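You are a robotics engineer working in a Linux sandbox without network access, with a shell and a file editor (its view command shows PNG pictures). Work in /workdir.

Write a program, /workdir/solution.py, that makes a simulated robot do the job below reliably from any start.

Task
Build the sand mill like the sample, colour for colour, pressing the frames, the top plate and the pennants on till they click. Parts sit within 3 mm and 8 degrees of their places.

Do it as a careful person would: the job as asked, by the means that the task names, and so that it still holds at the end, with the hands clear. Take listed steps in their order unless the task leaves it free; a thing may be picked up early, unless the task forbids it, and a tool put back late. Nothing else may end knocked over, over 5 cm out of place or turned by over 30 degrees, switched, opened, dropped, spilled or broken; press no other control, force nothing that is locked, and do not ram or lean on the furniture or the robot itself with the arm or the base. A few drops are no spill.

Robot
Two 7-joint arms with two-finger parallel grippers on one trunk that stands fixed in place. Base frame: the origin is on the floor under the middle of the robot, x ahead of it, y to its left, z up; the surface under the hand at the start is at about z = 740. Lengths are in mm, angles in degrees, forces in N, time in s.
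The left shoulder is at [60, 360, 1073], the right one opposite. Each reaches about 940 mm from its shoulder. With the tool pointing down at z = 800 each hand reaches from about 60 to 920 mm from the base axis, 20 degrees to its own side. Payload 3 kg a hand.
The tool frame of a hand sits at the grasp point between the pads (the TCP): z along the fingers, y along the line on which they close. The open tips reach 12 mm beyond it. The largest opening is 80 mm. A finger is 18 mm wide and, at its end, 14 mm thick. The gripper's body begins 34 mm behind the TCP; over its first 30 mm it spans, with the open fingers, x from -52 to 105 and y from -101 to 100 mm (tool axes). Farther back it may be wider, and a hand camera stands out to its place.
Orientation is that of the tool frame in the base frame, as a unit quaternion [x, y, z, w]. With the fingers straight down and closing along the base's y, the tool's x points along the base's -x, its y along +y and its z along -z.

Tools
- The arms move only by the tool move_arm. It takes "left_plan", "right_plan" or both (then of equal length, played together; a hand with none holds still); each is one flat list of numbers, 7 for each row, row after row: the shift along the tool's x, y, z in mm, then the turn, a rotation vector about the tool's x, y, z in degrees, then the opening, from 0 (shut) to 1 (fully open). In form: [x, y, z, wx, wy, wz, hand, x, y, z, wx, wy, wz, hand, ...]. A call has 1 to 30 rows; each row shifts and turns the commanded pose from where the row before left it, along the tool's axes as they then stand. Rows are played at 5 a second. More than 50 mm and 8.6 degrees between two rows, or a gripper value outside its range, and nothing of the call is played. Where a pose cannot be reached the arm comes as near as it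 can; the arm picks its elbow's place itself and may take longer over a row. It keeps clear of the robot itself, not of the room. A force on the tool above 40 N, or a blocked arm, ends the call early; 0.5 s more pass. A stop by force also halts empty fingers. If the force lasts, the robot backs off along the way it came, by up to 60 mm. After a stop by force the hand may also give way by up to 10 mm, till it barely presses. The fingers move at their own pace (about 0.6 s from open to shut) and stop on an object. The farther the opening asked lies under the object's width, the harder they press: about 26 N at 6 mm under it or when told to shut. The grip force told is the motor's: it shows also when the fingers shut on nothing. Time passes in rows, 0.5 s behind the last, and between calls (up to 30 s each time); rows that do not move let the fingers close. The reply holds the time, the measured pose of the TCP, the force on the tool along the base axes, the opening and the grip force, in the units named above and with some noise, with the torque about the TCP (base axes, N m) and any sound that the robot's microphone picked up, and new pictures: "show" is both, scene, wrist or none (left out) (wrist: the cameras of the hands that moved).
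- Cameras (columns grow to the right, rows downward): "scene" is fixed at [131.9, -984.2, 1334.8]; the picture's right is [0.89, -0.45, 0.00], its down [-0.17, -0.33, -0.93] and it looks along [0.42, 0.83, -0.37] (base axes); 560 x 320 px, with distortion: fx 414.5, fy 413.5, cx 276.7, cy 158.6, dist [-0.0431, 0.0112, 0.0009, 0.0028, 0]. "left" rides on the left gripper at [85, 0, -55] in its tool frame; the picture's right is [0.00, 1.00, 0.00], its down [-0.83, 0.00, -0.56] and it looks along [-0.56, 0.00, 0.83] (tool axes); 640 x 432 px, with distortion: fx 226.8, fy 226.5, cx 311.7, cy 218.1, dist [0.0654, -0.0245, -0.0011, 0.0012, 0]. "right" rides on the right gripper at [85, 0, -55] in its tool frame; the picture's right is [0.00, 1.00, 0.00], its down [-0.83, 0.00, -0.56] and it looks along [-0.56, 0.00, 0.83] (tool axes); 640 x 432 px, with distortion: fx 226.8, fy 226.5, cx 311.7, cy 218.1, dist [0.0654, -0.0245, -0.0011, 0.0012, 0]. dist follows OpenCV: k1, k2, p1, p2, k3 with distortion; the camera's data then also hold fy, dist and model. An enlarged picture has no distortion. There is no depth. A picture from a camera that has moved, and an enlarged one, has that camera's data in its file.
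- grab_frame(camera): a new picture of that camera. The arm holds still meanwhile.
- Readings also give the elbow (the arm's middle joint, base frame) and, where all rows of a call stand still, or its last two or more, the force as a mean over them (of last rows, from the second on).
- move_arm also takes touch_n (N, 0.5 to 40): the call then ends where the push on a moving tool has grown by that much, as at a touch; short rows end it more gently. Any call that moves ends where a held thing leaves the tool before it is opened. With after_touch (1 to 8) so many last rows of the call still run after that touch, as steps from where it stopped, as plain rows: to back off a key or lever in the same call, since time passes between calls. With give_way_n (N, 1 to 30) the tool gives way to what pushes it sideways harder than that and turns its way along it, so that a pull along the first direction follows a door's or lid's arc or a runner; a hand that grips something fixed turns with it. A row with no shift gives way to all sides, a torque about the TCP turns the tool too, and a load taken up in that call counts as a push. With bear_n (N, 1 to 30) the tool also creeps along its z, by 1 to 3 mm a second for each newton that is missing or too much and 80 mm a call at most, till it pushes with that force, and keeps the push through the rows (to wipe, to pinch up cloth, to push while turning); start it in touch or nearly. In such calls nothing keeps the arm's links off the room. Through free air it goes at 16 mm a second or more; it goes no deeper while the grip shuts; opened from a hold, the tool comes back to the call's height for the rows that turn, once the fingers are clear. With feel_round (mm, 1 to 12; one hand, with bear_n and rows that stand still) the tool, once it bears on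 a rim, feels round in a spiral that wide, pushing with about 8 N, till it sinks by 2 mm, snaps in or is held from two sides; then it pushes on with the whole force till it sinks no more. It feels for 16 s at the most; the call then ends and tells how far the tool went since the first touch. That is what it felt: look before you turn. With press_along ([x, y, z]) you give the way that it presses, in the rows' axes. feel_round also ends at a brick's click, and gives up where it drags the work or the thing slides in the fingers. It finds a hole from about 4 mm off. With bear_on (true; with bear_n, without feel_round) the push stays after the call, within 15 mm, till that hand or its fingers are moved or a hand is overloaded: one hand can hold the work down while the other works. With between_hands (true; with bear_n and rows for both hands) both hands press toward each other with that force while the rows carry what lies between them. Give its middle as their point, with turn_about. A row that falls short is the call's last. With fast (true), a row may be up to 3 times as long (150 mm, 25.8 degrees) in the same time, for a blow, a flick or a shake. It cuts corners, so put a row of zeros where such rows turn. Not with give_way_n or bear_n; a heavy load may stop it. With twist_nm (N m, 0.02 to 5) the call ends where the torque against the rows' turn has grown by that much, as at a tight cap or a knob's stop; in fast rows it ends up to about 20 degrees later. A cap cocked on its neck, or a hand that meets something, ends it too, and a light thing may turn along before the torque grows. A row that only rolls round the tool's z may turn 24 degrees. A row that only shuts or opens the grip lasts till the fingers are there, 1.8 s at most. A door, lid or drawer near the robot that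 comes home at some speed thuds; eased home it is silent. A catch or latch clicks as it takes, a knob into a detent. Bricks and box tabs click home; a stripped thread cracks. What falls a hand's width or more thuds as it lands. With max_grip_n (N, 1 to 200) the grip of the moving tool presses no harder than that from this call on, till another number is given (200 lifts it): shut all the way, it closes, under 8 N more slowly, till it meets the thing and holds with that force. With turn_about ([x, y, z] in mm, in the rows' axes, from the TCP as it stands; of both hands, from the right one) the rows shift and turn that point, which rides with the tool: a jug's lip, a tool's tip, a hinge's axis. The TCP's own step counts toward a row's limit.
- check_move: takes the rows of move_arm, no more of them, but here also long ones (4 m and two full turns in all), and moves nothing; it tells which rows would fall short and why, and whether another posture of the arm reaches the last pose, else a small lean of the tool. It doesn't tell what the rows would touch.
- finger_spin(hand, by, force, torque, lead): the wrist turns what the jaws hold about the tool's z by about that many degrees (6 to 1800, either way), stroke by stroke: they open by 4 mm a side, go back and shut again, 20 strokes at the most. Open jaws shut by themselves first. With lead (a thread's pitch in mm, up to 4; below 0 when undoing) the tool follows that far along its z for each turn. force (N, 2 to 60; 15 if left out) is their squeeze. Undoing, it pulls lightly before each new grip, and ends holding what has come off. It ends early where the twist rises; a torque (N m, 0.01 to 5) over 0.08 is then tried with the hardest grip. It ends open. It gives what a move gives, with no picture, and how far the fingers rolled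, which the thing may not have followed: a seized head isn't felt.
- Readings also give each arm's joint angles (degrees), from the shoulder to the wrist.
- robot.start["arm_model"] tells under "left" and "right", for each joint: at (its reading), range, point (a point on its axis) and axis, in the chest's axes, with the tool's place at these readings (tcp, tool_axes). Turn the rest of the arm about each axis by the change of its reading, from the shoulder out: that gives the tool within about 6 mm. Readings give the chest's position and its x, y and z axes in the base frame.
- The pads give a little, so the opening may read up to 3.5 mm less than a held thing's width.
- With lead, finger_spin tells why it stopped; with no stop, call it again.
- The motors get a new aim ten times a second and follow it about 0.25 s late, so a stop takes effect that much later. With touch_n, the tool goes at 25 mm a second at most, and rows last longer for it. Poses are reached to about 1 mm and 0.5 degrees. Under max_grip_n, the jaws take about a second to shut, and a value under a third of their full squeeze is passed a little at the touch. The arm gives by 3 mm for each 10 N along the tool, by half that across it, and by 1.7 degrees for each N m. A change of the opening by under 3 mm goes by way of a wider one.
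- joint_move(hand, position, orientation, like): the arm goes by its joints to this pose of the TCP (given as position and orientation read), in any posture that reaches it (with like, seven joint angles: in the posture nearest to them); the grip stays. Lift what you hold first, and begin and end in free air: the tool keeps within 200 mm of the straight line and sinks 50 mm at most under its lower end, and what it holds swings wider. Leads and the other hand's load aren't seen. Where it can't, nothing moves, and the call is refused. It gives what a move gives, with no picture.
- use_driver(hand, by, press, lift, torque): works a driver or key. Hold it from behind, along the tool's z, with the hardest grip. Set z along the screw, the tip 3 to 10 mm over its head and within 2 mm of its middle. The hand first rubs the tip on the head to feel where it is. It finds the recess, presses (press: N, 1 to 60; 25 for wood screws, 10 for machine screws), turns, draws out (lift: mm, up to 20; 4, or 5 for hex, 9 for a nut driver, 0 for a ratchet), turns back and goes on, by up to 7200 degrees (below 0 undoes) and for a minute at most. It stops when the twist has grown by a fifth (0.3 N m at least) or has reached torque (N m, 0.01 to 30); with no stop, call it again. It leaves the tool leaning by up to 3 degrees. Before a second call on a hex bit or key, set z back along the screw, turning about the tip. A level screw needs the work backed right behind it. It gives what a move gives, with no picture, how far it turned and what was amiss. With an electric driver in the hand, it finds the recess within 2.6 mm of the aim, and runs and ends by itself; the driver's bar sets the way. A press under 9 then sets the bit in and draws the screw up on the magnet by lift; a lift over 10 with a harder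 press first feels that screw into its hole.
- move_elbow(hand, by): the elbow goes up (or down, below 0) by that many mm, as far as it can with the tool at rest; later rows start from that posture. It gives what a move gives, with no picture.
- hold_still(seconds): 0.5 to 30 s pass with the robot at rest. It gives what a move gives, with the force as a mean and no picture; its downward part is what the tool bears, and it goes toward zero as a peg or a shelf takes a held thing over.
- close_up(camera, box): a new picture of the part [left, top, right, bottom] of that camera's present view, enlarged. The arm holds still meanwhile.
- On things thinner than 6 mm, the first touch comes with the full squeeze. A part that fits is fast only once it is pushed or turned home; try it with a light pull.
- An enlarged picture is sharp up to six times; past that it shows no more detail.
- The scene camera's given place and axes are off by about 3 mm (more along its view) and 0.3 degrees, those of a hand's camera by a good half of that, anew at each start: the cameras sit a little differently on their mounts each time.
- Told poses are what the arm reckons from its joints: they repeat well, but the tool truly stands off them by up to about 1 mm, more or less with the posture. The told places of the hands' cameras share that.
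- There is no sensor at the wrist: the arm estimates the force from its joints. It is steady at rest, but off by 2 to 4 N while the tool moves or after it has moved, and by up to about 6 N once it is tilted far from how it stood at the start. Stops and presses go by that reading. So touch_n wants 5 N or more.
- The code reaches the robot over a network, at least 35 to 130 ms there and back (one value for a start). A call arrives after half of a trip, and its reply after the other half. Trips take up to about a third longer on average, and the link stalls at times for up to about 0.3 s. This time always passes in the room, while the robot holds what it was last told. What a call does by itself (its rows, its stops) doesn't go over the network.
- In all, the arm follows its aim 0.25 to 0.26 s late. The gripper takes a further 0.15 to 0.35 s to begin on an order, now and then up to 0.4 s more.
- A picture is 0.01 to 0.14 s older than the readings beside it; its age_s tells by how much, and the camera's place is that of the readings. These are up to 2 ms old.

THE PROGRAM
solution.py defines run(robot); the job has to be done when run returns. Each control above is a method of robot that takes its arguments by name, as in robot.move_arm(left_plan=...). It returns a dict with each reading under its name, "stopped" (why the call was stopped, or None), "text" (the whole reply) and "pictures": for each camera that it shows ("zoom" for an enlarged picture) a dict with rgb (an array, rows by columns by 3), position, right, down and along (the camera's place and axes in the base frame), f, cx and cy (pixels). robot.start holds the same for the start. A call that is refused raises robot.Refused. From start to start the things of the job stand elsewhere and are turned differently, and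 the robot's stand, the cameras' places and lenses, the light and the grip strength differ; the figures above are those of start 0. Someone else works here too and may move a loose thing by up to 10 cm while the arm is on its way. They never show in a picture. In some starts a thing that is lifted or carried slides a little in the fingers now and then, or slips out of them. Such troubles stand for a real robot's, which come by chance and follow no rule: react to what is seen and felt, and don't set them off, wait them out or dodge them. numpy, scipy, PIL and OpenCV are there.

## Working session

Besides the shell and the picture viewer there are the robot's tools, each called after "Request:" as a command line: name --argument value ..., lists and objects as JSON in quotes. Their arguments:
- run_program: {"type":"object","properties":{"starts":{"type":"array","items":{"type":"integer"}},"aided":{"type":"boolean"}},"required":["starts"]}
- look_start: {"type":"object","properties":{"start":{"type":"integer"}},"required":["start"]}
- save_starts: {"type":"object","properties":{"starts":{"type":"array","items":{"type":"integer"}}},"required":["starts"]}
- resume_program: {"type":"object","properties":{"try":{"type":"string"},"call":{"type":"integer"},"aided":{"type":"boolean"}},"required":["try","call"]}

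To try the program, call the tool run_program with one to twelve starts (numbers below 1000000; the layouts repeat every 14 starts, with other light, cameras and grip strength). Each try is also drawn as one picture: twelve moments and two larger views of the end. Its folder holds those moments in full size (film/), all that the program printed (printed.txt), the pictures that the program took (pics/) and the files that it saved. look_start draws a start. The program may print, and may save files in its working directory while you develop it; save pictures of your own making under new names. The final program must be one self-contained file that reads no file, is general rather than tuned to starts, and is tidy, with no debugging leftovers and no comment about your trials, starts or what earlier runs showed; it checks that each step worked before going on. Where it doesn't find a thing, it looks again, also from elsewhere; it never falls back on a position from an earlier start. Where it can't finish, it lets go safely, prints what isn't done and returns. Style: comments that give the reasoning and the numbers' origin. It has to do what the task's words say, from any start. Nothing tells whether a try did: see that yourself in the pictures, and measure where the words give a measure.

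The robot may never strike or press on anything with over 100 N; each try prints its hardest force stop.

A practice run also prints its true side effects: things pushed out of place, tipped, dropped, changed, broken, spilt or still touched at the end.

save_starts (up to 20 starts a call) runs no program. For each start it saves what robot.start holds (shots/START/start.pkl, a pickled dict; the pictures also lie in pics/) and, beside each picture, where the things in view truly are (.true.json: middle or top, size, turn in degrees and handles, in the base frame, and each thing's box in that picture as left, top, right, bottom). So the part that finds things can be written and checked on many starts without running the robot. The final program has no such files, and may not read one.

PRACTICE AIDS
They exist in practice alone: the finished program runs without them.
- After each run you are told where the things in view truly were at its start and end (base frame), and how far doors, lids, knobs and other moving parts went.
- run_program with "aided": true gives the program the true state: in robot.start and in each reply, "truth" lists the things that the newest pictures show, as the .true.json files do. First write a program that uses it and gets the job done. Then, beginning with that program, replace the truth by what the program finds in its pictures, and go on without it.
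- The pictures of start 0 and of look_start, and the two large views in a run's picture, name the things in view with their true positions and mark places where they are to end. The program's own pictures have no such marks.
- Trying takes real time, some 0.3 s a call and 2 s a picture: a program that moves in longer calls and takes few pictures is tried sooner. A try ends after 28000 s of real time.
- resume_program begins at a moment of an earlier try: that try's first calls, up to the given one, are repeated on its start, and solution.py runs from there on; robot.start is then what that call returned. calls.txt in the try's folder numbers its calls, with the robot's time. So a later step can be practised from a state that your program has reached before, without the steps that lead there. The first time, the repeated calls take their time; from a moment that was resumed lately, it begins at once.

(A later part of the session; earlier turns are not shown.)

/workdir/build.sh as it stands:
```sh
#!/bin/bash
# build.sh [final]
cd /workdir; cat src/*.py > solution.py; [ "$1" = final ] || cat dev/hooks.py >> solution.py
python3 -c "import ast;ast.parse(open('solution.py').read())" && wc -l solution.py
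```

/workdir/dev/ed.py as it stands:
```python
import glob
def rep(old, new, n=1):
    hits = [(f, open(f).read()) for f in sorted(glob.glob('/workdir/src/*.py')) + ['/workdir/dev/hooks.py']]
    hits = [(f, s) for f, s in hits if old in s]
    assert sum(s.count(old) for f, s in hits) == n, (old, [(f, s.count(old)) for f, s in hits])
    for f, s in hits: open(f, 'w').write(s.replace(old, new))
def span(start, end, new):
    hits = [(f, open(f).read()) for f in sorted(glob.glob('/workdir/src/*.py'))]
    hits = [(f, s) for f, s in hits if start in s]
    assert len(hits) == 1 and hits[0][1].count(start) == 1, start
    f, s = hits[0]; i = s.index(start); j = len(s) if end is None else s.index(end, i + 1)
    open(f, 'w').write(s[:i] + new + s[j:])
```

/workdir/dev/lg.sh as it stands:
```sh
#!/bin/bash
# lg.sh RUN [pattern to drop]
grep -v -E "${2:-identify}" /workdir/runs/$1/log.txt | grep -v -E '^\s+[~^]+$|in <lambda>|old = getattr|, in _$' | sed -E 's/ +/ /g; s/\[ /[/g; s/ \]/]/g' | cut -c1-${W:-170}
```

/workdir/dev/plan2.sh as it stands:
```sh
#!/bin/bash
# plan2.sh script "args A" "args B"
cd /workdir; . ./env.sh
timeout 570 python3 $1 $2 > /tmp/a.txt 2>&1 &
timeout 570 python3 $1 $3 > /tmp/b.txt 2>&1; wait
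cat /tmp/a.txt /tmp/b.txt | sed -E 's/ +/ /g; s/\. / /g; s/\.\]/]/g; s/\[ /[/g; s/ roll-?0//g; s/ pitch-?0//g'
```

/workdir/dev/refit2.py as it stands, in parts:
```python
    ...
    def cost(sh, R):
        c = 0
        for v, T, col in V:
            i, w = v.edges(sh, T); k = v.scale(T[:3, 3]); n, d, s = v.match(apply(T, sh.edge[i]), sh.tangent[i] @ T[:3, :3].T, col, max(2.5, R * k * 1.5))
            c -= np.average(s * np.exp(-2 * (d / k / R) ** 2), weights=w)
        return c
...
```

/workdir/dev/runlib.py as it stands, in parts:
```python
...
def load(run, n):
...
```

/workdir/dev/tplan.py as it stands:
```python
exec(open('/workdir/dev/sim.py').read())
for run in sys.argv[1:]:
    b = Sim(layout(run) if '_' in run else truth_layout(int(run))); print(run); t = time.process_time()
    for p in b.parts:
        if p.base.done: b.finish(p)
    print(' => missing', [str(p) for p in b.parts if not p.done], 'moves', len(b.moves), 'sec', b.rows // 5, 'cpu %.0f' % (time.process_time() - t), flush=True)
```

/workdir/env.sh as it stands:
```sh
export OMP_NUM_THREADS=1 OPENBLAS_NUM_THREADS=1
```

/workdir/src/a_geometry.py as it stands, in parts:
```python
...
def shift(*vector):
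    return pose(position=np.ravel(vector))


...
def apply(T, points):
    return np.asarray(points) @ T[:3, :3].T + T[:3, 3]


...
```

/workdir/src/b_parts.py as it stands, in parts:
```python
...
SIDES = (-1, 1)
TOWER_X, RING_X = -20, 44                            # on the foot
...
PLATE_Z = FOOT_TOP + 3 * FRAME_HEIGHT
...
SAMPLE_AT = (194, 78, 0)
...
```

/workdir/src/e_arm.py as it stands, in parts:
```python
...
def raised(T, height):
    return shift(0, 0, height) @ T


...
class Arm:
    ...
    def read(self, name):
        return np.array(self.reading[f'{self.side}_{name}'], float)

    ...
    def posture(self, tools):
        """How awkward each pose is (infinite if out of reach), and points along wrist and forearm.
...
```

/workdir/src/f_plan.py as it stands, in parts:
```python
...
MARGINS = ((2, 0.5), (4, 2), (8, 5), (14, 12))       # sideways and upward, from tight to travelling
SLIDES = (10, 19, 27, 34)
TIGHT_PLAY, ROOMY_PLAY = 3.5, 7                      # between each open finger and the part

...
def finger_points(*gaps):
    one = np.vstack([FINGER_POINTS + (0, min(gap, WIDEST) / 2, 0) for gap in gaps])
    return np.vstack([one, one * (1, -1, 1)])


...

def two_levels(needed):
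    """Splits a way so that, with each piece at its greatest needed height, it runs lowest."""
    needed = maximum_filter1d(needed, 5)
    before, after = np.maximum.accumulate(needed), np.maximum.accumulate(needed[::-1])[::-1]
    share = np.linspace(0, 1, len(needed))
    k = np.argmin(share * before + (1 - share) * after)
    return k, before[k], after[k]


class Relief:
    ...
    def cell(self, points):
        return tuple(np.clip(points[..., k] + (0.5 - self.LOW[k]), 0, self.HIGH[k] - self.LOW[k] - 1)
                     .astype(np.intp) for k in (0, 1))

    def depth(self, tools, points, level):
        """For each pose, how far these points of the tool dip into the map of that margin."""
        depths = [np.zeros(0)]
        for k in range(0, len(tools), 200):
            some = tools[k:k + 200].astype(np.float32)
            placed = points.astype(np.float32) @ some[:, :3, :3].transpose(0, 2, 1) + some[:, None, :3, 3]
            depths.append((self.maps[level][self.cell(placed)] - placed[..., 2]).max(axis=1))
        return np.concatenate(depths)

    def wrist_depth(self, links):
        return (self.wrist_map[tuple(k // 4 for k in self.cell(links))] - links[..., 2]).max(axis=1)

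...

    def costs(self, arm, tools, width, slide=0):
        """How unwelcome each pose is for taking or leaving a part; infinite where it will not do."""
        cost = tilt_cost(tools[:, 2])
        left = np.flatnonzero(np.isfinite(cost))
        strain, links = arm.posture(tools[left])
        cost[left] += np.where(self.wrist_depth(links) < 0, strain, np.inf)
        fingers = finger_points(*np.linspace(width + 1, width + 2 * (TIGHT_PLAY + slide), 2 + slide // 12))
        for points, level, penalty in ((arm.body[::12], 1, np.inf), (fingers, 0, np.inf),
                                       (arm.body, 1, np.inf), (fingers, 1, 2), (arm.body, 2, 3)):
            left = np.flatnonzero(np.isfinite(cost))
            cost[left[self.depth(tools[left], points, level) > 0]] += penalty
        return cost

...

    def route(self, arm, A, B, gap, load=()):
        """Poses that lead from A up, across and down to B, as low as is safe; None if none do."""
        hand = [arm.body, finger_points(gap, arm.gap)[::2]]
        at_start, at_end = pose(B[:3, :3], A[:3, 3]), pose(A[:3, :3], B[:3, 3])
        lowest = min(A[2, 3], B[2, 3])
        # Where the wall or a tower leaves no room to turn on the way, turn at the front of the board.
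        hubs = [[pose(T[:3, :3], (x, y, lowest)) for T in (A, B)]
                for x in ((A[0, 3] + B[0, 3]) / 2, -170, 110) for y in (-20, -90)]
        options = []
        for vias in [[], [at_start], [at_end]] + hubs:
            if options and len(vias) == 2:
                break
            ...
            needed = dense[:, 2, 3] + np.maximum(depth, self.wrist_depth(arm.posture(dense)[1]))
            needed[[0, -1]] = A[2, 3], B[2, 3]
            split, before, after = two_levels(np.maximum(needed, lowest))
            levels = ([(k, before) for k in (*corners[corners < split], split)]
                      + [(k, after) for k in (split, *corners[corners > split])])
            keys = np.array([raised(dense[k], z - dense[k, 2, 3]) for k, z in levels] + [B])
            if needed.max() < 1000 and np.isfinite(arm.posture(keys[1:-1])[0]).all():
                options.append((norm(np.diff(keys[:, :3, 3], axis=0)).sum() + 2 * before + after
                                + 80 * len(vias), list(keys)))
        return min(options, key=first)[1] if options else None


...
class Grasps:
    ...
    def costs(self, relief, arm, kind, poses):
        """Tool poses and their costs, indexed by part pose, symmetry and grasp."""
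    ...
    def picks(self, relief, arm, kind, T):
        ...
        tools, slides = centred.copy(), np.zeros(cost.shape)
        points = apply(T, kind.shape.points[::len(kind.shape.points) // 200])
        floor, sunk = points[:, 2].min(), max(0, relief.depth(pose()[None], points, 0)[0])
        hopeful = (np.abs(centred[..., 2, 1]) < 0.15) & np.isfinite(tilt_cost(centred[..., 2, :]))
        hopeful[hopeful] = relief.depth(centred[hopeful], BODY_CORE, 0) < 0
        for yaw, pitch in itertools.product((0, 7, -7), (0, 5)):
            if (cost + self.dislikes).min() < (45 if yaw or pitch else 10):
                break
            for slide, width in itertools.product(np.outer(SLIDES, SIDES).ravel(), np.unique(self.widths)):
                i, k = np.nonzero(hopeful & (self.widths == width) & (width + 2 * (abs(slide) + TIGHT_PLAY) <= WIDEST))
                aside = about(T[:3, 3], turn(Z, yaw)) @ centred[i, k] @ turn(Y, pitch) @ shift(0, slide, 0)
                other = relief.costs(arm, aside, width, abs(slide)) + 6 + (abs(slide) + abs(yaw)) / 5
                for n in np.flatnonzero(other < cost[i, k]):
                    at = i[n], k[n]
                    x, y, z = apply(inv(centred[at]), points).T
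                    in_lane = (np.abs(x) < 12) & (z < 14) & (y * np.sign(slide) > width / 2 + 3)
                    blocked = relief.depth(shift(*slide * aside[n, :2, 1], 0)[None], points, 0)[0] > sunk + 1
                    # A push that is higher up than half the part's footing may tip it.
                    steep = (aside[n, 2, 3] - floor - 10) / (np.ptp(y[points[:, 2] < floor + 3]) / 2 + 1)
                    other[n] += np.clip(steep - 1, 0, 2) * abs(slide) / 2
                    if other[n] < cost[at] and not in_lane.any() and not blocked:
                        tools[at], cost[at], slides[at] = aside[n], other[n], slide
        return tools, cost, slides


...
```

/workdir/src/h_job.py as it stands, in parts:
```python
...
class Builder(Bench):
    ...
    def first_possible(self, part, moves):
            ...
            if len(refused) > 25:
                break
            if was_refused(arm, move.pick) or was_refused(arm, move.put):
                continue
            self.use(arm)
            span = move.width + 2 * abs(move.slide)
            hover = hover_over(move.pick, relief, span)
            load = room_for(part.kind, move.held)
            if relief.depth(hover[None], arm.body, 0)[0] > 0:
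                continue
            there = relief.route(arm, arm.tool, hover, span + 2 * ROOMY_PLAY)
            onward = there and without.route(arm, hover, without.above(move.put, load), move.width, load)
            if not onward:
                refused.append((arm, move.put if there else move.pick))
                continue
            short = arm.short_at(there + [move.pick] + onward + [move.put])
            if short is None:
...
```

```bash
cd /workdir && . ./env.sh && python3 - <<'E'
exec(open('dev/ed.py').read())
span("    def depth(self, tools, points, level):","    def wrist_depth",'''    def depth(self, tools, points, level, ceiling=None):
        """For each pose, how far these points of the tool dip into the map of that margin.

        With a ceiling, the room under the sample's eaves counts as free up to that height.
        """
        depths = [np.zeros(0)]
        for k in range(0, len(tools), 200):
            some = tools[k:k + 200].astype(np.float32)
            placed = points.astype(np.float32) @ some[:, :3, :3].transpose(0, 2, 1) + some[:, None, :3, 3]
            dips = self.maps[level][self.cell(placed)] - placed[..., 2]
            if ceiling:
                dips[under_eaves(placed, ceiling)] = -1
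            depths.append(dips.max(axis=1))
        return np.concatenate(depths)

''')
rep('''def two_levels(needed):''','''def under_eaves(points, ceiling):
    """Which points are by the sample's left side, where its top plate juts out, and over any loose part."""
    x, y, z = np.moveaxis(points, -1, 0)
    return (np.abs(x - EAVES_X) < 13) & (np.abs(y - SAMPLE_AT[1]) < 34) & (z > 65) & (z < ceiling)


def two_levels(needed):''')
rep("SLIDES = (10, 19, 27, 34)\n","SLIDES = (0, 10, -10, 19, -19, 27, -27, 34, -34)\nEAVES_X = SAMPLE_AT[0] + TOWER_X - 54                # the sample's top plate juts out 19 mm, to here\n")
rep("def costs(self, arm, tools, width, slide=0):","def costs(self, arm, tools, width, slide=0, ceiling=None):")
rep("cost[left[self.depth(tools[left], points, level) > 0]] += penalty","cost[left[self.depth(tools[left], points, level, ceiling) > 0]] += penalty")
rep("itertools.product(np.outer(SLIDES, SIDES).ravel(), np.unique(self.widths))","itertools.product(SLIDES, np.unique(self.widths))")
rep("relief.costs(arm, aside, width, abs(slide)) + 6","relief.costs(arm, aside, width, abs(slide), PLATE_Z - 50) + 6")
rep("relief.depth(hover[None], arm.body, 0)[0] > 0","relief.depth(hover[None], arm.body, 0, PLATE_Z - 6)[0] > 0")
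rep('''        hand = [arm.body, finger_points(gap, arm.gap)[::2]]
        at_start''','''        hand, goal = [arm.body, finger_points(gap, arm.gap)[::2]], B
        A, B = (self.in_the_open(T, np.vstack([*hand, *load[:1]])) for T in (A, B))
        if A is None or B is None:
            return None
        at_start''')
rep("+ 80 * len(vias), list(keys)))","+ 80 * len(vias), [A, *keys, goal]))")
rep('''    def route(self, arm, A, B, gap, load=()):''','''    def in_the_open(self, tool, points):
        """The pose, stepped out sideways if it is under the sample's eaves; None if there is no room for that."""
        placed = apply(tool, points)
        x = placed[under_eaves(placed, PLATE_Z) & (self.maps[0][self.cell(placed)] > PLATE_Z), 0]
        if not len(x):
            return tool
        tool = shift(EAVES_X - 6 - x.max(), 0, 0) @ tool
        return tool if self.depth(tool[None], points, 0)[0] < 0 else None

    def route(self, arm, A, B, gap, load=()):''')
E
dev/plan2.sh dev/tplan.py "5 3 1" "2 10 7"
```

```text
5
 13s red frame ASIDE right c9.9 w12 s0 [-1 80 47] yaw87 pitch10 -> [-12 -87 47] yaw90 pitch10
 18s purple pail ASIDE right c49.7 w5 s34 [20 157 25] yaw90 pitch30 -> [99 -115 37] yaw135 pitch30
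 => missing [] moves 15 sec 279 cpu 50
3
 66s red frame seat left c14.9 w70 s0 [-13 136 46] yaw-95 pitch-40 roll3 -> [-20 -17 121] yaw-90 pitch-60
 88s green sieve seat right c12.1 w54 s0 [101 -16 23] yaw30 -> [-17 -3 237] yaw135
red pennant: no grasp is within reach
red pennant: no grasp is within reach
 => missing ['red pennant'] moves 12 sec 230 cpu 45
1
 122s orange wheel ASIDE left c9.4 w36 s0 [-117 2 21] yaw0 pitch10 -> [-241 98 21] yaw120 pitch10
 => missing [] moves 14 sec 259 cpu 37
2
 18s red frame ASIDE left c7.9 w70 s0 [-21 96 46] yaw90 pitch20 -> [23 -81 46] yaw90 pitch20
 31s red pennant ASIDE right c17.6 w4 s0 [58 110 33] yaw-136 pitch-30 -> [104 -101 33] yaw-90 pitch-30
 => missing [] moves 15 sec 278 cpu 56
10
 69s red pennant ASIDE left c17.1 w2 s0 [78 62 54] yaw53 pitch20 -> [95 -99 54] yaw90 pitch20
 80s red frame seat left c12.8 w12 s0 [8 80 47] yaw-2 pitch20 -> [9 -16 123] yaw90 pitch20
 => missing [] moves 14 sec 247 cpu 40
7
 105s blue frame ASIDE right c5.7 w70 s0 [-113 63 38] yaw-162 -> [-19 -80 38] yaw180
 117s red frame ASIDE right c22.8 w48 s0 [8 125 46] yaw99 pitch10 -> [114 -86 47] yaw-0 pitch-2
 121s purple pail ASIDE right c15.5 w32 s0 [-86 154 14] yaw75 pitch30 -> [-119 69 26] yaw105 pitch30
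 130s red pennant ASIDE right c12.8 w4 s0 [66 97 31] yaw-137 pitch-30 -> [-137 90 31] yaw-150 pitch-30
 => missing [] moves 17 sec 301 cpu 57
```

```bash
cd /workdir && . ./env.sh && python3 - <<'E'
exec(open('dev/ed.py').read())
rep("def in_the_open(self, tool, points):","def in_the_open(self, arm, tool, points):")
rep("        return tool if self.depth(tool[None], points, 0)[0] < 0 else None","""        free = self.depth(tool[None], points, 0)[0] < 0 and self.wrist_depth(arm.posture(tool[None])[1])[0] < 0
        return tool if free else None""")
rep("self.in_the_open(T, np","self.in_the_open(arm, T, np")
rep("""                    if other[n] < cost[at] and not in_lane.any() and not blocked:
""","""                    if (other[n] < cost[at] and not in_lane.any() and not blocked
                            and relief.in_the_open(arm, raised(aside[n], 35), arm.body) is not None):
""")
E
dev/plan2.sh dev/tplan.py "3" "6"; ./build.sh
```

```text
3
 25s red pennant ASIDE right c28.0 w4 s-10 [79 76 31] yaw-118 pitch-30 -> [88 -99 31] yaw180 pitch-30
 28s red frame seat right c12.4 w70 s0 [-13 129 28] yaw-95 pitch-40 roll3 -> [-20 -17 102] yaw-90 pitch-60
 48s green sieve seat right c10.1 w54 s0 [109 -12 23] yaw30 -> [-23 3 237] yaw135
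 => missing [] moves 14 sec 273 cpu 51
6
 22s red frame seat left c13.3 w12 s0 [-34 117 38] yaw-72 pitch-34 roll-7 -> [-49 -18 108] yaw-90 pitch-50
 29s red pennant ASIDE right c13.8 w4 s0 [72 71 34] yaw-129 pitch-10 -> [100 -95 34] yaw165 pitch-10
 => missing [] moves 14 sec 267 cpu 43
2040 solution.py
```

Request:
run_program --starts '[0,1,3,5,8,10]' --aided true

```text
start 0: the program ran to its end; ended at 374 s after 599 calls; force stops 0; side effects: none; picture: runs/013_start0/film.png
truly, at the start (base frame, mm): white catch pan middle [632.0, 7.0, 758.0], turned 154.0 degrees; purple pail middle [623.0, -82.0, 759.0], turned -141.0 degrees; yellow mill wheel middle [767.0, 258.0, 770.0], turned -90.0 degrees; pink mill wheel middle [678.0, 269.0, 770.0], turned 143.0 degrees; orange mill wheel middle [767.0, 158.0, 770.0], turned -90.0 degrees; yellow hopper middle [740.0, -202.0, 773.0], turned -90.0 degrees; green sieve middle [711.0, -124.0, 760.0], turned -159.0 degrees; blue frame middle [865.0, 148.0, 781.0], turned 100.0 degrees; red frame middle [885.0, 27.0, 781.0], turned 32.0 degrees; green frame middle [911.0, 252.0, 777.0], turned 93.0 degrees; white top plate middle [680.0, 115.0, 761.0], turned -90.0 degrees; red pennant middle [618.0, -135.0, 770.0], turned 87.0 degrees; red pennant middle [650.0, -227.0, 782.0], turned -50.0 degrees; paddle wheel axle middle [725.0, -359.0, 770.0], turned -90.0 degrees; sample mill middle [843.0, -161.0, 878.0], turned -90.0 degrees; steel weight middle [695.0, -468.0, 757.0], turned -86.0 degrees
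truly, at the end (base frame, mm): white catch pan middle [632.0, 7.0, 758.0], turned 154.0 degrees; purple pail middle [623.0, -82.0, 759.0], turned -141.0 degrees; yellow mill wheel middle [767.0, 258.0, 770.0], turned -90.0 degrees; pink mill wheel middle [678.0, 269.0, 770.0], turned 143.0 degrees; orange mill wheel middle [767.0, 158.0, 770.0], turned -90.0 degrees; yellow hopper middle [740.0, -202.0, 773.0], turned -90.0 degrees; green sieve middle [711.0, -124.0, 760.0], turned -159.0 degrees; blue frame middle [865.0, 148.0, 781.0], turned 100.0 degrees; red frame middle [885.0, 27.0, 781.0], turned 32.0 degrees; green frame middle [911.0, 252.0, 777.0], turned 93.0 degrees; white top plate middle [680.0, 115.0, 761.0], turned -90.0 degrees; red pennant middle [618.0, -135.0, 770.0], turned 87.0 degrees; red pennant middle [650.0, -227.0, 782.0], turned -50.0 degrees

start 1: the program ran to its end; ended at 236 s after 193 calls; force stops 0; side effects: none; picture: runs/013_start1/film.png
truly, at the start (base frame, mm): white catch pan middle [580.0, -147.0, 757.0], turned -99.0 degrees; purple pail middle [648.0, -171.0, 766.0], turned 89.0 degrees; yellow mill wheel middle [717.0, 108.0, 770.0], turned -90.0 degrees; pink mill wheel middle [601.0, 127.0, 770.0], turned 113.0 degrees; orange mill wheel middle [717.0, 8.0, 770.0], turned -90.0 degrees; yellow hopper middle [654.0, -354.0, 772.0], turned -88.0 degrees; green sieve middle [682.0, -257.0, 760.0], turned -90.0 degrees; blue frame middle [843.0, 17.0, 781.0], turned -64.0 degrees; red frame middle [814.0, -153.0, 781.0], turned 103.0 degrees; green frame middle [834.0, 134.0, 781.0], turned -129.0 degrees; white top plate middle [621.0, 16.0, 761.0], turned 31.0 degrees; red pennant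 middle [589.0, -264.0, 782.0], turned -151.0 degrees; red pennant middle [571.0, -364.0, 770.0], turned 157.0 degrees; sample mill middle [793.0, -311.0, 878.0], turned -90.0 degrees; teal mill foot middle [715.0, -121.0, 767.0], turned -90.0 degrees; mill work board middle [718.0, -120.0, 751.0], turned -90.0 degrees
truly, at the end (base frame, mm): white catch pan middle [716.0, -99.0, 765.0], turned -90.0 degrees; purple pail middle [715.0, -163.0, 771.0], turned 85.0 degrees; yellow mill wheel middle [716.0, -99.0, 805.0], turned -90.0 degrees; pink mill wheel middle [716.0, -100.0, 857.0], turned 89.0 degrees; orange mill wheel middle [717.0, 8.0, 770.0], turned -90.0 degrees; yellow hopper middle [654.0, -354.0, 772.0], turned -88.0 degrees; green sieve middle [682.0, -257.0, 760.0], turned -90.0 degrees; blue frame middle [715.0, -100.0, 805.0], turned -91.0 degrees; red frame middle [715.0, -100.0, 857.0], turned 90.0 degrees; green frame middle [834.0, 134.0, 781.0], turned -129.0 degrees; white top plate middle [621.0, 16.0, 761.0], turned 31.0 degrees; red pennant middle [589.0, -264.0, 782.0], turned -151.0 degrees; red pennant middle [571.0, -364.0, 770.0], turned 157.0 degrees

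start 3: the program ran to its end; ended at 130 s after 90 calls; force stops 0; side effects: none; picture: runs/013_start3/film.png
truly, at the start (base frame, mm): white catch pan middle [585.0, -133.0, 759.0], turned -122.0 degrees; purple pail middle [571.0, 66.0, 754.0], turned -19.0 degrees; yellow mill wheel middle [717.0, 208.0, 770.0], turned -90.0 degrees; pink mill wheel middle [617.0, 243.0, 770.0], turned -45.0 degrees; orange mill wheel middle [717.0, 108.0, 770.0], turned -90.0 degrees; yellow hopper middle [690.0, -252.0, 773.0], turned -90.0 degrees; green sieve middle [701.0, -126.0, 760.0], turned 0.0 degrees; blue frame middle [834.0, 115.0, 781.0], turned -145.0 degrees; red frame middle [861.0, -10.0, 777.0], turned 82.0 degrees; green frame middle [837.0, 226.0, 781.0], turned -75.0 degrees; white top plate middle [630.0, 65.0, 761.0], turned -90.0 degrees; red pennant middle [796.0, -106.0, 782.0], turned 62.0 degrees; red pennant middle [607.0, -249.0, 782.0], turned 9.0 degrees; sample mill middle [793.0, -211.0, 878.0], turned -90.0 degrees; paddle wheel axle middle [675.0, -409.0, 770.0], turned -90.0 degrees; teal mill foot middle [715.0, -21.0, 767.0], turned -90.0 degrees
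truly, at the end (base frame, mm): white catch pan middle [716.0, 1.0, 765.0], turned -90.0 degrees; purple pail middle [716.0, -63.0, 771.0], turned 22.0 degrees; yellow mill wheel middle [717.0, 208.0, 770.0], turned -90.0 degrees; pink mill wheel middle [615.0, 241.0, 770.0], turned -45.0 degrees; orange mill wheel middle [717.0, 108.0, 770.0], turned -90.0 degrees; yellow hopper middle [690.0, -252.0, 773.0], turned -90.0 degrees; green sieve middle [701.0, -126.0, 760.0], turned 0.0 degrees; blue frame middle [834.0, 115.0, 781.0], turned -145.0 degrees; red frame middle [861.0, -10.0, 777.0], turned 82.0 degrees; green frame middle [837.0, 226.0, 781.0], turned -75.0 degrees; white top plate middle [630.0, 65.0, 761.0], turned -90.0 degrees; red pennant middle [796.0, -106.0, 782.0], turned 62.0 degrees; red pennant middle [607.0, -249.0, 782.0], turned 9.0 degrees; paddle wheel axle middle [675.0, -409.0, 770.0], turned -90.0 degrees; steel weight middle [645.0, -518.0, 757.0], turned -86.0 degrees

start 5: the program ran to its end; ended at 205 s after 132 calls; force stops 0; side effects: none; picture: runs/013_start5/film.png
truly, at the start (base frame, mm): white catch pan middle [630.0, -95.0, 760.0], turned -2.0 degrees; purple pail middle [874.0, -138.0, 754.0], turned -46.0 degrees; yellow mill wheel middle [717.0, 158.0, 770.0], turned -90.0 degrees; pink mill wheel middle [639.0, 191.0, 770.0], turned -92.0 degrees; orange mill wheel middle [717.0, 58.0, 770.0], turned -90.0 degrees; yellow hopper middle [690.0, -302.0, 773.0], turned -90.0 degrees; green sieve middle [682.0, -207.0, 760.0], turned -90.0 degrees; blue frame middle [854.0, 72.0, 779.0], turned 168.0 degrees; red frame middle [794.0, -99.0, 781.0], turned -93.0 degrees; green frame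 middle [789.0, 152.0, 781.0], turned 92.0 degrees; white top plate middle [630.0, 15.0, 761.0], turned -90.0 degrees; red pennant middle [575.0, -92.0, 770.0], turned -61.0 degrees; red pennant middle [605.0, -331.0, 782.0], turned 141.0 degrees; sample mill middle [793.0, -261.0, 878.0], turned -90.0 degrees; paddle wheel axle middle [675.0, -459.0, 770.0], turned -90.0 degrees; teal mill foot middle [715.0, -71.0, 767.0], turned -90.0 degrees
truly, at the end (base frame, mm): white catch pan middle [716.0, -49.0, 765.0], turned 90.0 degrees; purple pail middle [715.0, -113.0, 771.0], turned -11.0 degrees; yellow mill wheel middle [717.0, 158.0, 770.0], turned -90.0 degrees; pink mill wheel middle [639.0, 191.0, 770.0], turned -92.0 degrees; orange mill wheel middle [717.0, 58.0, 770.0], turned -90.0 degrees; yellow hopper middle [690.0, -302.0, 773.0], turned -90.0 degrees; green sieve middle [682.0, -207.0, 760.0], turned -90.0 degrees; blue frame middle [854.0, 72.0, 779.0], turned 168.0 degrees; red frame middle [634.0, -94.0, 781.0], turned -90.0 degrees; green frame middle [789.0, 152.0, 781.0], turned 92.0 degrees; white top plate middle [630.0, 15.0, 761.0], turned -90.0 degrees; red pennant middle [575.0, -92.0, 770.0], turned -61.0 degrees; red pennant middle [605.0, -331.0, 782.0], turned 141.0 degrees; paddle wheel axle middle [675.0, -459.0, 770.0], turned -90.0 degrees; steel weight middle [645.0, -568.0, 757.0], turned -86.0 degrees

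start 8: the program ran to its end; ended at 335 s after 256 calls; force stops 7, the hardest at 59 N; side effects: none; picture: runs/013_start8/film.png
truly, at the start (base frame, mm): white catch pan middle [586.0, 50.0, 759.0], turned 1.0 degrees; purple pail middle [559.0, 11.0, 755.0], turned -100.0 degrees; yellow mill wheel middle [717.0, 308.0, 770.0], turned -90.0 degrees; pink mill wheel middle [642.0, 318.0, 770.0], turned -38.0 degrees; orange mill wheel middle [692.0, 197.0, 770.0], turned -80.0 degrees; yellow hopper middle [710.0, -178.0, 772.0], turned -82.0 degrees; green sieve middle [805.0, 103.0, 760.0], turned 2.0 degrees; blue frame middle [829.0, 7.0, 781.0], turned -5.0 degrees; red frame middle [794.0, 215.0, 781.0], turned 71.0 degrees; green frame middle [817.0, 318.0, 781.0], turned 91.0 degrees; white top plate middle [630.0, 165.0, 761.0], turned -90.0 degrees; red pennant middle [566.0, 146.0, 770.0], turned -28.0 degrees; red pennant middle [587.0, -143.0, 770.0], turned -36.0 degrees; sample mill middle [793.0, -111.0, 878.0], turned -90.0 degrees; teal mill foot middle [715.0, 79.0, 767.0], turned -90.0 degrees; paddle wheel axle middle [675.0, -309.0, 770.0], turned -90.0 degrees
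truly, at the end (base frame, mm): white catch pan middle [715.0, 100.0, 765.0], turned -90.0 degrees; purple pail middle [551.0, -1.0, 754.0], turned -97.0 degrees; yellow mill wheel middle [639.0, -39.0, 775.0], turned -72.0 degrees; pink mill wheel middle [642.0, 318.0, 770.0], turned -38.0 degrees; orange mill wheel middle [692.0, 197.0, 770.0], turned -80.0 degrees; yellow hopper middle [710.0, -178.0, 772.0], turned -82.0 degrees; green sieve middle [805.0, 103.0, 760.0], turned 2.0 degrees; blue frame middle [639.0, -37.0, 776.0], turned 108.0 degrees; red frame middle [590.0, -54.0, 776.0], turned 108.0 degrees; green frame middle [817.0, 318.0, 781.0], turned 91.0 degrees; white top plate middle [630.0, 165.0, 761.0], turned -90.0 degrees; red pennant middle [566.0, 146.0, 770.0], turned -28.0 degrees; red pennant middle [587.0, -143.0, 770.0], turned -36.0 degrees; teal mill foot middle [715.0, 79.0, 767.0], turned -90.0 degrees; mill work board middle [718.0, 80.0, 751.0], turned -90.0 degrees; sample mill middle [793.0, -112.0, 878.0], turned -90.0 degrees

start 10: the program ran to its end; ended at 444 s after 343 calls; force stops 17, the hardest at 57 N; side effects: none; picture: runs/013_start10/film.png
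truly, at the start (base frame, mm): white catch pan middle [630.0, 5.0, 760.0], turned -2.0 degrees; purple pail middle [572.0, -86.0, 754.0], turned 22.0 degrees; yellow mill wheel middle [690.0, 294.0, 769.0], turned 82.0 degrees; pink mill wheel middle [634.0, 235.0, 770.0], turned -90.0 degrees; orange mill wheel middle [717.0, 158.0, 770.0], turned -90.0 degrees; yellow hopper middle [690.0, -202.0, 773.0], turned -90.0 degrees; green sieve middle [689.0, -113.0, 760.0], turned -150.0 degrees; blue frame middle [817.0, 122.0, 781.0], turned -59.0 degrees; red frame middle [823.0, 4.0, 781.0], turned -2.0 degrees; green frame middle [854.0, 299.0, 777.0], turned 15.0 degrees; white top plate middle [630.0, 115.0, 761.0], turned -90.0 degrees; red pennant middle [562.0, -30.0, 770.0], turned -76.0 degrees; red pennant middle [783.0, -53.0, 782.0], turned 143.0 degrees; sample mill middle [793.0, -161.0, 878.0], turned -90.0 degrees; paddle wheel axle middle [675.0, -359.0, 770.0], turned -90.0 degrees; teal mill foot middle [715.0, 29.0, 767.0], turned -90.0 degrees
truly, at the end (base frame, mm): white catch pan middle [716.0, 50.0, 765.0], turned -90.0 degrees; purple pail middle [715.0, -14.0, 775.0], turned 17.0 degrees; yellow mill wheel middle [794.0, 159.0, 774.0], turned -2.0 degrees; pink mill wheel middle [635.0, 235.0, 770.0], turned -90.0 degrees; orange mill wheel middle [666.0, 159.0, 770.0], turned -77.0 degrees; yellow hopper middle [690.0, -202.0, 773.0], turned -90.0 degrees; green sieve middle [690.0, -113.0, 760.0], turned -151.0 degrees; blue frame middle [797.0, 179.0, 776.0], turned 178.0 degrees; red frame middle [795.0, 126.0, 776.0], turned -2.0 degrees; green frame middle [855.0, 300.0, 777.0], turned 15.0 degrees; white top plate middle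 [631.0, 115.0, 761.0], turned -90.0 degrees; red pennant middle [562.0, -30.0, 770.0], turned -76.0 degrees; red pennant middle [623.0, -65.0, 782.0], turned 180.0 degrees
```

```bash
cd /workdir; for s in 0 1 3 5; do echo "== $s"; dev/lg.sh 013_start$s 'identify|base|held|lower True|measure' | (head -30; echo ...; tail -4); done
```

```text
== 0
[0s c10 p10] foot [765.4 29.1 -0.6] y-90.4 t0.8 mounts [0.3 -0.6 -1.9] [0.3 0. 4.]
[14s c14 p11] foot [-1. -0.3 -0.1] y0.6 t1.2 mounts [0.3 -0.6 -1.9] [0.3 0. 4.]
[73s c32 p25] sample blue yellow red pink green orange
[82s c40 p31] short at 3 of 22 left [-293. -473. 50.] yaw76 pitch1 roll1 cost [0.1] twist -4 (row 4: joint 2, 4 at its end (1 is at the shoulder); short by 162.0 mm and 0
[82s c41 p31] short at 3 of 18 left [-292. -472. 50.] yaw88 pitch2 roll0 cost [0.2] twist 9 (row 4: joint 2, 4 at its end (1 is at the shoulder); short by 169.0 mm and 0.
[82s c42 p31] short at 3 of 17 left [-292. -472. 50.] yaw89 pitch0 roll1 cost [0.2] twist 9 (row 4: the arm would meet the robot's body; short by 157.0 mm and 0.0 degrees
[82s c43 p31] short at 3 of 26 left [-293. -473. 49.] yaw76 pitch2 roll1 cost [0.1] twist -4 (row 4: joint 2, 4 at its end (1 is at the shoulder); short by 175.0 mm and 0
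[82s c44 p31] short at 3 of 22 left [-293. -473. 50.] yaw76 pitch1 roll1 cost [0.1] twist -4 (row 4: joint 2, 4 at its end (1 is at the shoulder); short by 162.0 mm and 0
[82s c45 p31] short at 3 of 18 left [-292. -472. 50.] yaw88 pitch2 roll0 cost [0.2] twist 9 (row 4: joint 2, 4 at its end (1 is at the shoulder); short by 169.0 mm and 0.
[82s c46 p31] short at 3 of 16 left [-292. -472. 46.] yaw89 pitch1 roll0 cost [0.2] twist 9 (row 4: joint 2, 4 at its end (1 is at the shoulder); short by 164.0 mm and 0.
[85s c48 p31] short at 3 of 19 right [349. -475. 50.] yaw102 pitch1 roll-0 cost [0.1] twist 2 (row 4: the arm would meet the robot's body; short by 165.0 mm and 0.0 degre
[86s c50 p31] short at 3 of 18 left [-292. -472. 50.] yaw81 pitch1 roll1 cost [0.1] twist 2 (row 4: joint 2, 4 at its end (1 is at the shoulder); short by 163.0 mm and 0.
[86s c51 p31] short at 3 of 18 left [-291. -472. 50.] yaw89 pitch-1 roll1 cost [0.2] twist 9 (row 4: the arm would meet the robot's body; short by 152.0 mm and 0.0 degree
[87s c53 p31] short at 3 of 19 right [349. -473. 47.] yaw89 pitch1 roll0 cost [0.2] twist -11 (row 4: the arm would meet the robot's body; short by 167.0 mm and 0.0 degre
[87s c54 p31] short at 3 of 16 right [349. -474. 50.] yaw94 pitch1 roll-1 cost [0.1] twist -7 (row 4: joint 2, 4 at its end (1 is at the shoulder); short by 163.0 mm and 
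[89s c56 p31] short at 3 of 22 left [-293. -473. 50.] yaw75 pitch2 roll1 cost [0.1] twist -5 (row 4: joint 2, 4 at its end (1 is at the shoulder); short by 170.0 mm and 0
[89s c57 p31] short at 3 of 18 left [-293. -473. 50.] yaw81 pitch1 roll-1 cost [0.1] twist -0 (row 4: the arm would meet the robot's body; short by 168.0 mm and 0.0 degre
[90s c59 p31] short at 3 of 18 right [350. -474. 50.] yaw101 pitch1 roll-1 cost [0.1] twist 1 (row 4: joint 2, 4 at its end (1 is at the shoulder); short by 167.0 mm and 
[91s c61 p31] short at 3 of 23 left [-292. -473. 50.] yaw76 pitch-1 roll0 cost [0.1] twist -4 (row 4: the arm would meet the robot's body; short by 155.0 mm and 0.0 degre
[91s c62 p31] short at 3 of 19 left [-292. -472. 50.] yaw93 pitch1 roll-1 cost [0.2] twist 12 (row 4: the arm would meet the robot's body; short by 167.0 mm and 0.0 degre
[92s c64 p31] short at 3 of 19 right [350. -474. 50.] yaw89 pitch2 roll-0 cost [0.2] twist -11 (row 4: joint 2, 4 at its end (1 is at the shoulder); short by 168.0 mm and
[92s c65 p31] short at 3 of 16 right [349. -474. 50.] yaw94 pitch-0 roll-1 cost [0.2] twist -7 (row 4: the arm would meet the robot's body; short by 154.0 mm and 0.0 degr
[94s c67 p31] short at 3 of 17 left [-292. -473. 49.] yaw82 pitch1 roll2 cost [0.1] twist 4 (row 4: joint 2, 4 at its end (1 is at the shoulder); short by 163.0 mm and 0.
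[95s c69 p31] short at 3 of 17 right [349. -474. 50.] yaw89 pitch-1 roll1 cost [0.2] twist -10 (row 4: the arm would meet the robot's body; short by 153.0 mm and 0.0 degr
[95s c70 p31] short at 3 of 22 right [349. -474. 50.] yaw101 pitch-0 roll1 cost [0.1] twist 2 (row 4: the arm would meet the robot's body; short by 156.0 mm and 0.0 degre
[95s c71 p31] short at 3 of 16 right [349. -475. 49.] yaw94 pitch2 roll-0 cost [0.1] twist -6 (row 4: joint 2, 4 at its end (1 is at the shoulder); short by 173.0 mm and 
[96s c73 p31] short at 3 of 20 left [-292. -472. 50.] yaw92 pitch1 roll0 cost [0.2] twist 12 (row 4: the arm would meet the robot's body; short by 167.0 mm and 0.0 degree
[98s c75 p31] short at 3 of 18 right [350. -474. 49.] yaw101 pitch2 roll-2 cost [0.1] twist 0 (row 4: joint 2, 4 at its end (1 is at the shoulder); short by 174.0 mm and 
[98s c76 p31] short at 3 of 17 right [350. -474. 49.] yaw90 pitch3 roll-0 cost [0.2] twist -11 (row 4: joint 2, 4 at its end (1 is at the shoulder); short by 180.0 mm and
[98s c77 p31] short at 3 of 22 right [350. -474. 49.] yaw90 pitch3 roll-0 cost [0.2] twist -11 (row 4: joint 2, 4 at its end (1 is at the shoulder); short by 180.0 mm and
...
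[344s c596 p31] short at 3 of 20 left [-304. -464. 85.] yaw91 pitch2 roll0 cost [0.2] twist 7 (row 4: joint 2, 4 at its end (1 is at the shoulder); short by 121.0 mm and 
[344s c596 p31] !! blue frame: no grasp is within reach
[374s c599 p31] !! Not done: ['white pan', 'purple pail', 'blue frame', 'yellow wheel', 'red frame', 'pink wheel', 'green frame', 'orange wheel', 'white top plate', 'yell
[374s c599 p31] END cpu 206
== 1
[0s c10 p10] foot [713.8 -121.2 -0.9] y-90.3 t1.0 mounts [-0.8 1. 0.9] [1.4 2.2 2.]
[13s c14 p11] foot [-2. 2.1 0.] y0.3 t1.1 mounts [-0.8 1. 0.9] [1.4 2.2 2.]
[46s c27 p22] sample blue yellow red pink green orange
[54s c36 p29] MOVE white pan seat right cost 1.5 w50 s0 [27. -138. 14.] yaw168 pitch-6 roll-17 -> [-21. 0. 23.] yaw180 pitch-10 roll0
[88s c63 p34] MOVE purple pail seat right cost 0.1 w32 s0 [51. -68. 27.] yaw167 pitch1 roll-3 -> [45. -1. 29.] yaw165 pitch0 roll0
[108s c85 p39] MOVE blue frame seat right cost 5.2 w70 s0 [-136. 125. 46.] yaw116 pitch30 roll0 -> [-19. -3. 69.] yaw90 pitch30 roll0
[131s c102 p43] heard snap
[135s c106 p43] MOVE yellow wheel seat right cost 1.1 w76 s0 [-228. 0. 21.] yaw90 pitch15 roll-0 -> [-19. -0. 55.] yaw90 pitch0 roll-0
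[164s c136 p48] MOVE red frame seat right cost 6.5 w12 s0 [8. 77. 47.] yaw103 pitch0 roll-0 -> [-49. -16. 122.] yaw90 pitch0 roll0
[183s c154 p52] heard snap
[187s c158 p52] MOVE pink wheel seat right cost 0.5 w76 s0 [-246. -115. 22.] yaw114 pitch0 roll-0 -> [-20. -1. 107.] yaw90 pitch0 roll0
[227s c187 p57] STOP right None ['row 12 (row 12: joint 2, 4 at its end (1 is at the shoulder); short by 12.0 mm and 0.0 degrees)'] [202. -405. 158.] yaw90 pitch-0 roll-0
[227s c187 p57] !! green frame: out of reach
[232s c190 p57] STOP right None ['row 2 (row 2: joint 2, 4 at its end (1 is at the shoulder); short by 25.0 mm and 0.0 degrees)'] [207. -414. 189.] yaw90 pitch-0 roll-0 [
[232s c190 p57] !! green frame: out of reach
[236s c193 p57] STOP right None ['row 2 (row 2: joint 2, 4 at its end (1 is at the shoulder); short by 11.0 mm and 0.0 degrees)'] [213. -427. 219.] yaw90 pitch-0 roll-0 [
[236s c193 p57] CRASH Traceback (most recent call last):
 File "solution.py", line 2038, in run
 try: _run(robot)
 File "solution.py", line 1963, in run
 builder.build()
 File "solution.py", line 1958, in build
 self.use(None)
 File "solution.py", line 1366, in use
 self.travel(self.arm.rest)
 File "solution.py", line 1362, in travel
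 self.arm.go(*route, step=30 if self.load else 45)
 File "solution.py", line 947, in go
 raise Trouble(ended)
<run_path>.Trouble: out of reach
...
== 3
[0s c10 p10] foot [716.4 -19.3 -2.4] y-89.9 t0.7 mounts [-0.3 -0.7 1.8] [0.1 -0.3 1.2]
[14s c14 p11] foot [1.5 -2.2 0.6] y-0.4 t1.7 mounts [-0.3 -0.7 1.8] [0.1 -0.3 1.2]
[49s c28 p23] sample blue yellow red pink green orange
[58s c37 p30] MOVE white pan seat right cost 1.8 w50 s0 [112. -132. 16.] yaw145 pitch1 roll-19 -> [-21. 0. 23.] yaw180 pitch-10 roll0
[91s c64 p35] MOVE purple pail seat right cost 0.3 w32 s0 [-86. -144. 14.] yaw135 pitch-0 roll-0 -> [43. 1. 29.] yaw180 pitch0 roll-0
[121s c84 p40] STOP right None ['row 12 (row 12: joint 4 at its end (1 is at the shoulder); short by 45.0 mm and 0.0 degrees)'] [300. -404. 67.] yaw-180 pitch0 roll-1 [-5
[121s c84 p40] !! blue frame: out of reach
[123s c86 p40] STOP right None ['row 1 (row 1: joint 4 at its end (1 is at the shoulder); short by 12.0 mm and 0.0 degrees)'] [301. -403. 70.] yaw-180 pitch0 roll-1 [-50.
[126s c87 p40] STOP right None ['row 1 (row 1: joint 4 at its end (1 is at the shoulder); short by 3.0 mm and 3.0 degrees)'] [301. -403. 69.] yaw176 pitch-0 roll-0 [-50.8
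[126s c87 p40] !! blue frame: out of reach
[129s c89 p40] STOP right None ['row 1 (row 1: joint 4 at its end (1 is at the shoulder); short by 11.0 mm and 0.0 degrees)'] [301. -402. 73.] yaw176 pitch-0 roll-0 [-49.
[130s c90 p40] STOP right None ['row 1 (row 1: joint 4 at its end (1 is at the shoulder); short by 3.0 mm and 4.0 degrees)'] [302. -402. 73.] yaw172 pitch-0 roll-0 [-49.9
[130s c90 p40] CRASH Traceback (most recent call last):
 File "solution.py", line 2038, in run
 try: _run(robot)
 File "solution.py", line 1963, in run
 builder.build()
 File "solution.py", line 1958, in build
 self.use(None)
 File "solution.py", line 1366, in use
 self.travel(self.arm.rest)
 File "solution.py", line 1362, in travel
 self.arm.go(*route, step=30 if self.load else 45)
 File "solution.py", line 947, in go
 raise Trouble(ended)
<run_path>.Trouble: out of reach

[130s c90 p40] END cpu 59
...
== 5
[0s c10 p10] foot [714.5 -69.8 -2.8] y-89.8 t1.1 mounts [-1.6 -0.8 0.9] [-0.6 -0.4 4.3]
[15s c14 p11] foot [0.9 -1.4 0.6] y-0.5 t1.9 mounts [-1.6 -0.8 0.9] [-0.6 -0.4 4.3]
[50s c29 p24] sample blue yellow red pink green orange
[55s c37 p30] MOVE white pan seat right cost 3.8 w50 s0 [25. -84. 18.] yaw88 pitch-20 roll0 -> [-21. 0. 23.] yaw180 pitch-20 roll0
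[88s c64 p35] MOVE purple pail ASIDE right cost 45.1 w5 s27 [26. 156. 25.] yaw90 pitch30 roll-0 -> [75. -109. 37.] yaw135 pitch30 roll0
[121s c85 p39] MOVE purple pail seat right cost 0.0 w32 s0 [83. -98. 26.] yaw165 pitch0 roll0 -> [44. 2. 29.] yaw165 pitch0 roll-0
[147s c109 p44] MOVE red frame ASIDE right cost 11.2 w12 s0 [-2. 65. 47.] yaw87 pitch10 roll-0 -> [-6. -96. 47.] yaw90 pitch10 roll0
[189s c126 p48] STOP right None ['row 10 (row 10: joint 4 at its end (1 is at the shoulder); short by 26.0 mm and 1.0 degrees)'] [238. -397. 83.] yaw90 pitch1 roll0 [-46.
[189s c126 p48] !! blue frame: out of reach
[192s c128 p48] STOP right None ['row 2 (row 2: joint 4 at its end (1 is at the shoulder); short by 15.0 mm and 0.0 degrees)'] [238. -395. 98.] yaw90 pitch1 roll0 [-44.9 
[202s c129 p48] STOP right None ['row 1 (row 1: joint 4 at its end (1 is at the shoulder); short by 24.0 mm and 0.0 degrees)'] [239. -396. 97.] yaw90 pitch1 roll0 [-44.9 
[202s c129 p48] !! blue frame: out of reach
[204s c131 p48] STOP right None ["row 2 (row 2: the arm would meet the robot's body; short by 7.0 mm and 0.0 degrees)"] [238. -394. 122.] yaw90 pitch1 roll0 [-44.8 -92.3 
[205s c132 p48] STOP right None ['row 1 (row 1: joint 4 at its end (1 is at the shoulder); short by 24.0 mm and 0.0 degrees)'] [239. -395. 121.] yaw90 pitch1 roll0 [-44.8
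[205s c132 p48] CRASH Traceback (most recent call last):
 File "solution.py", line 2038, in run
 try: _run(robot)
 File "solution.py", line 1963, in run
 builder.build()
 File "solution.py", line 1958, in build
 self.use(None)
 File "solution.py", line 1366, in use
 self.travel(self.arm.rest)
 File "solution.py", line 1362, in travel
 self.arm.go(*route, step=30 if self.load else 45)
 File "solution.py", line 947, in go
 raise Trouble(ended)
<run_path>.Trouble: out of reach

[205s c132 p48] END cpu 79
...
```

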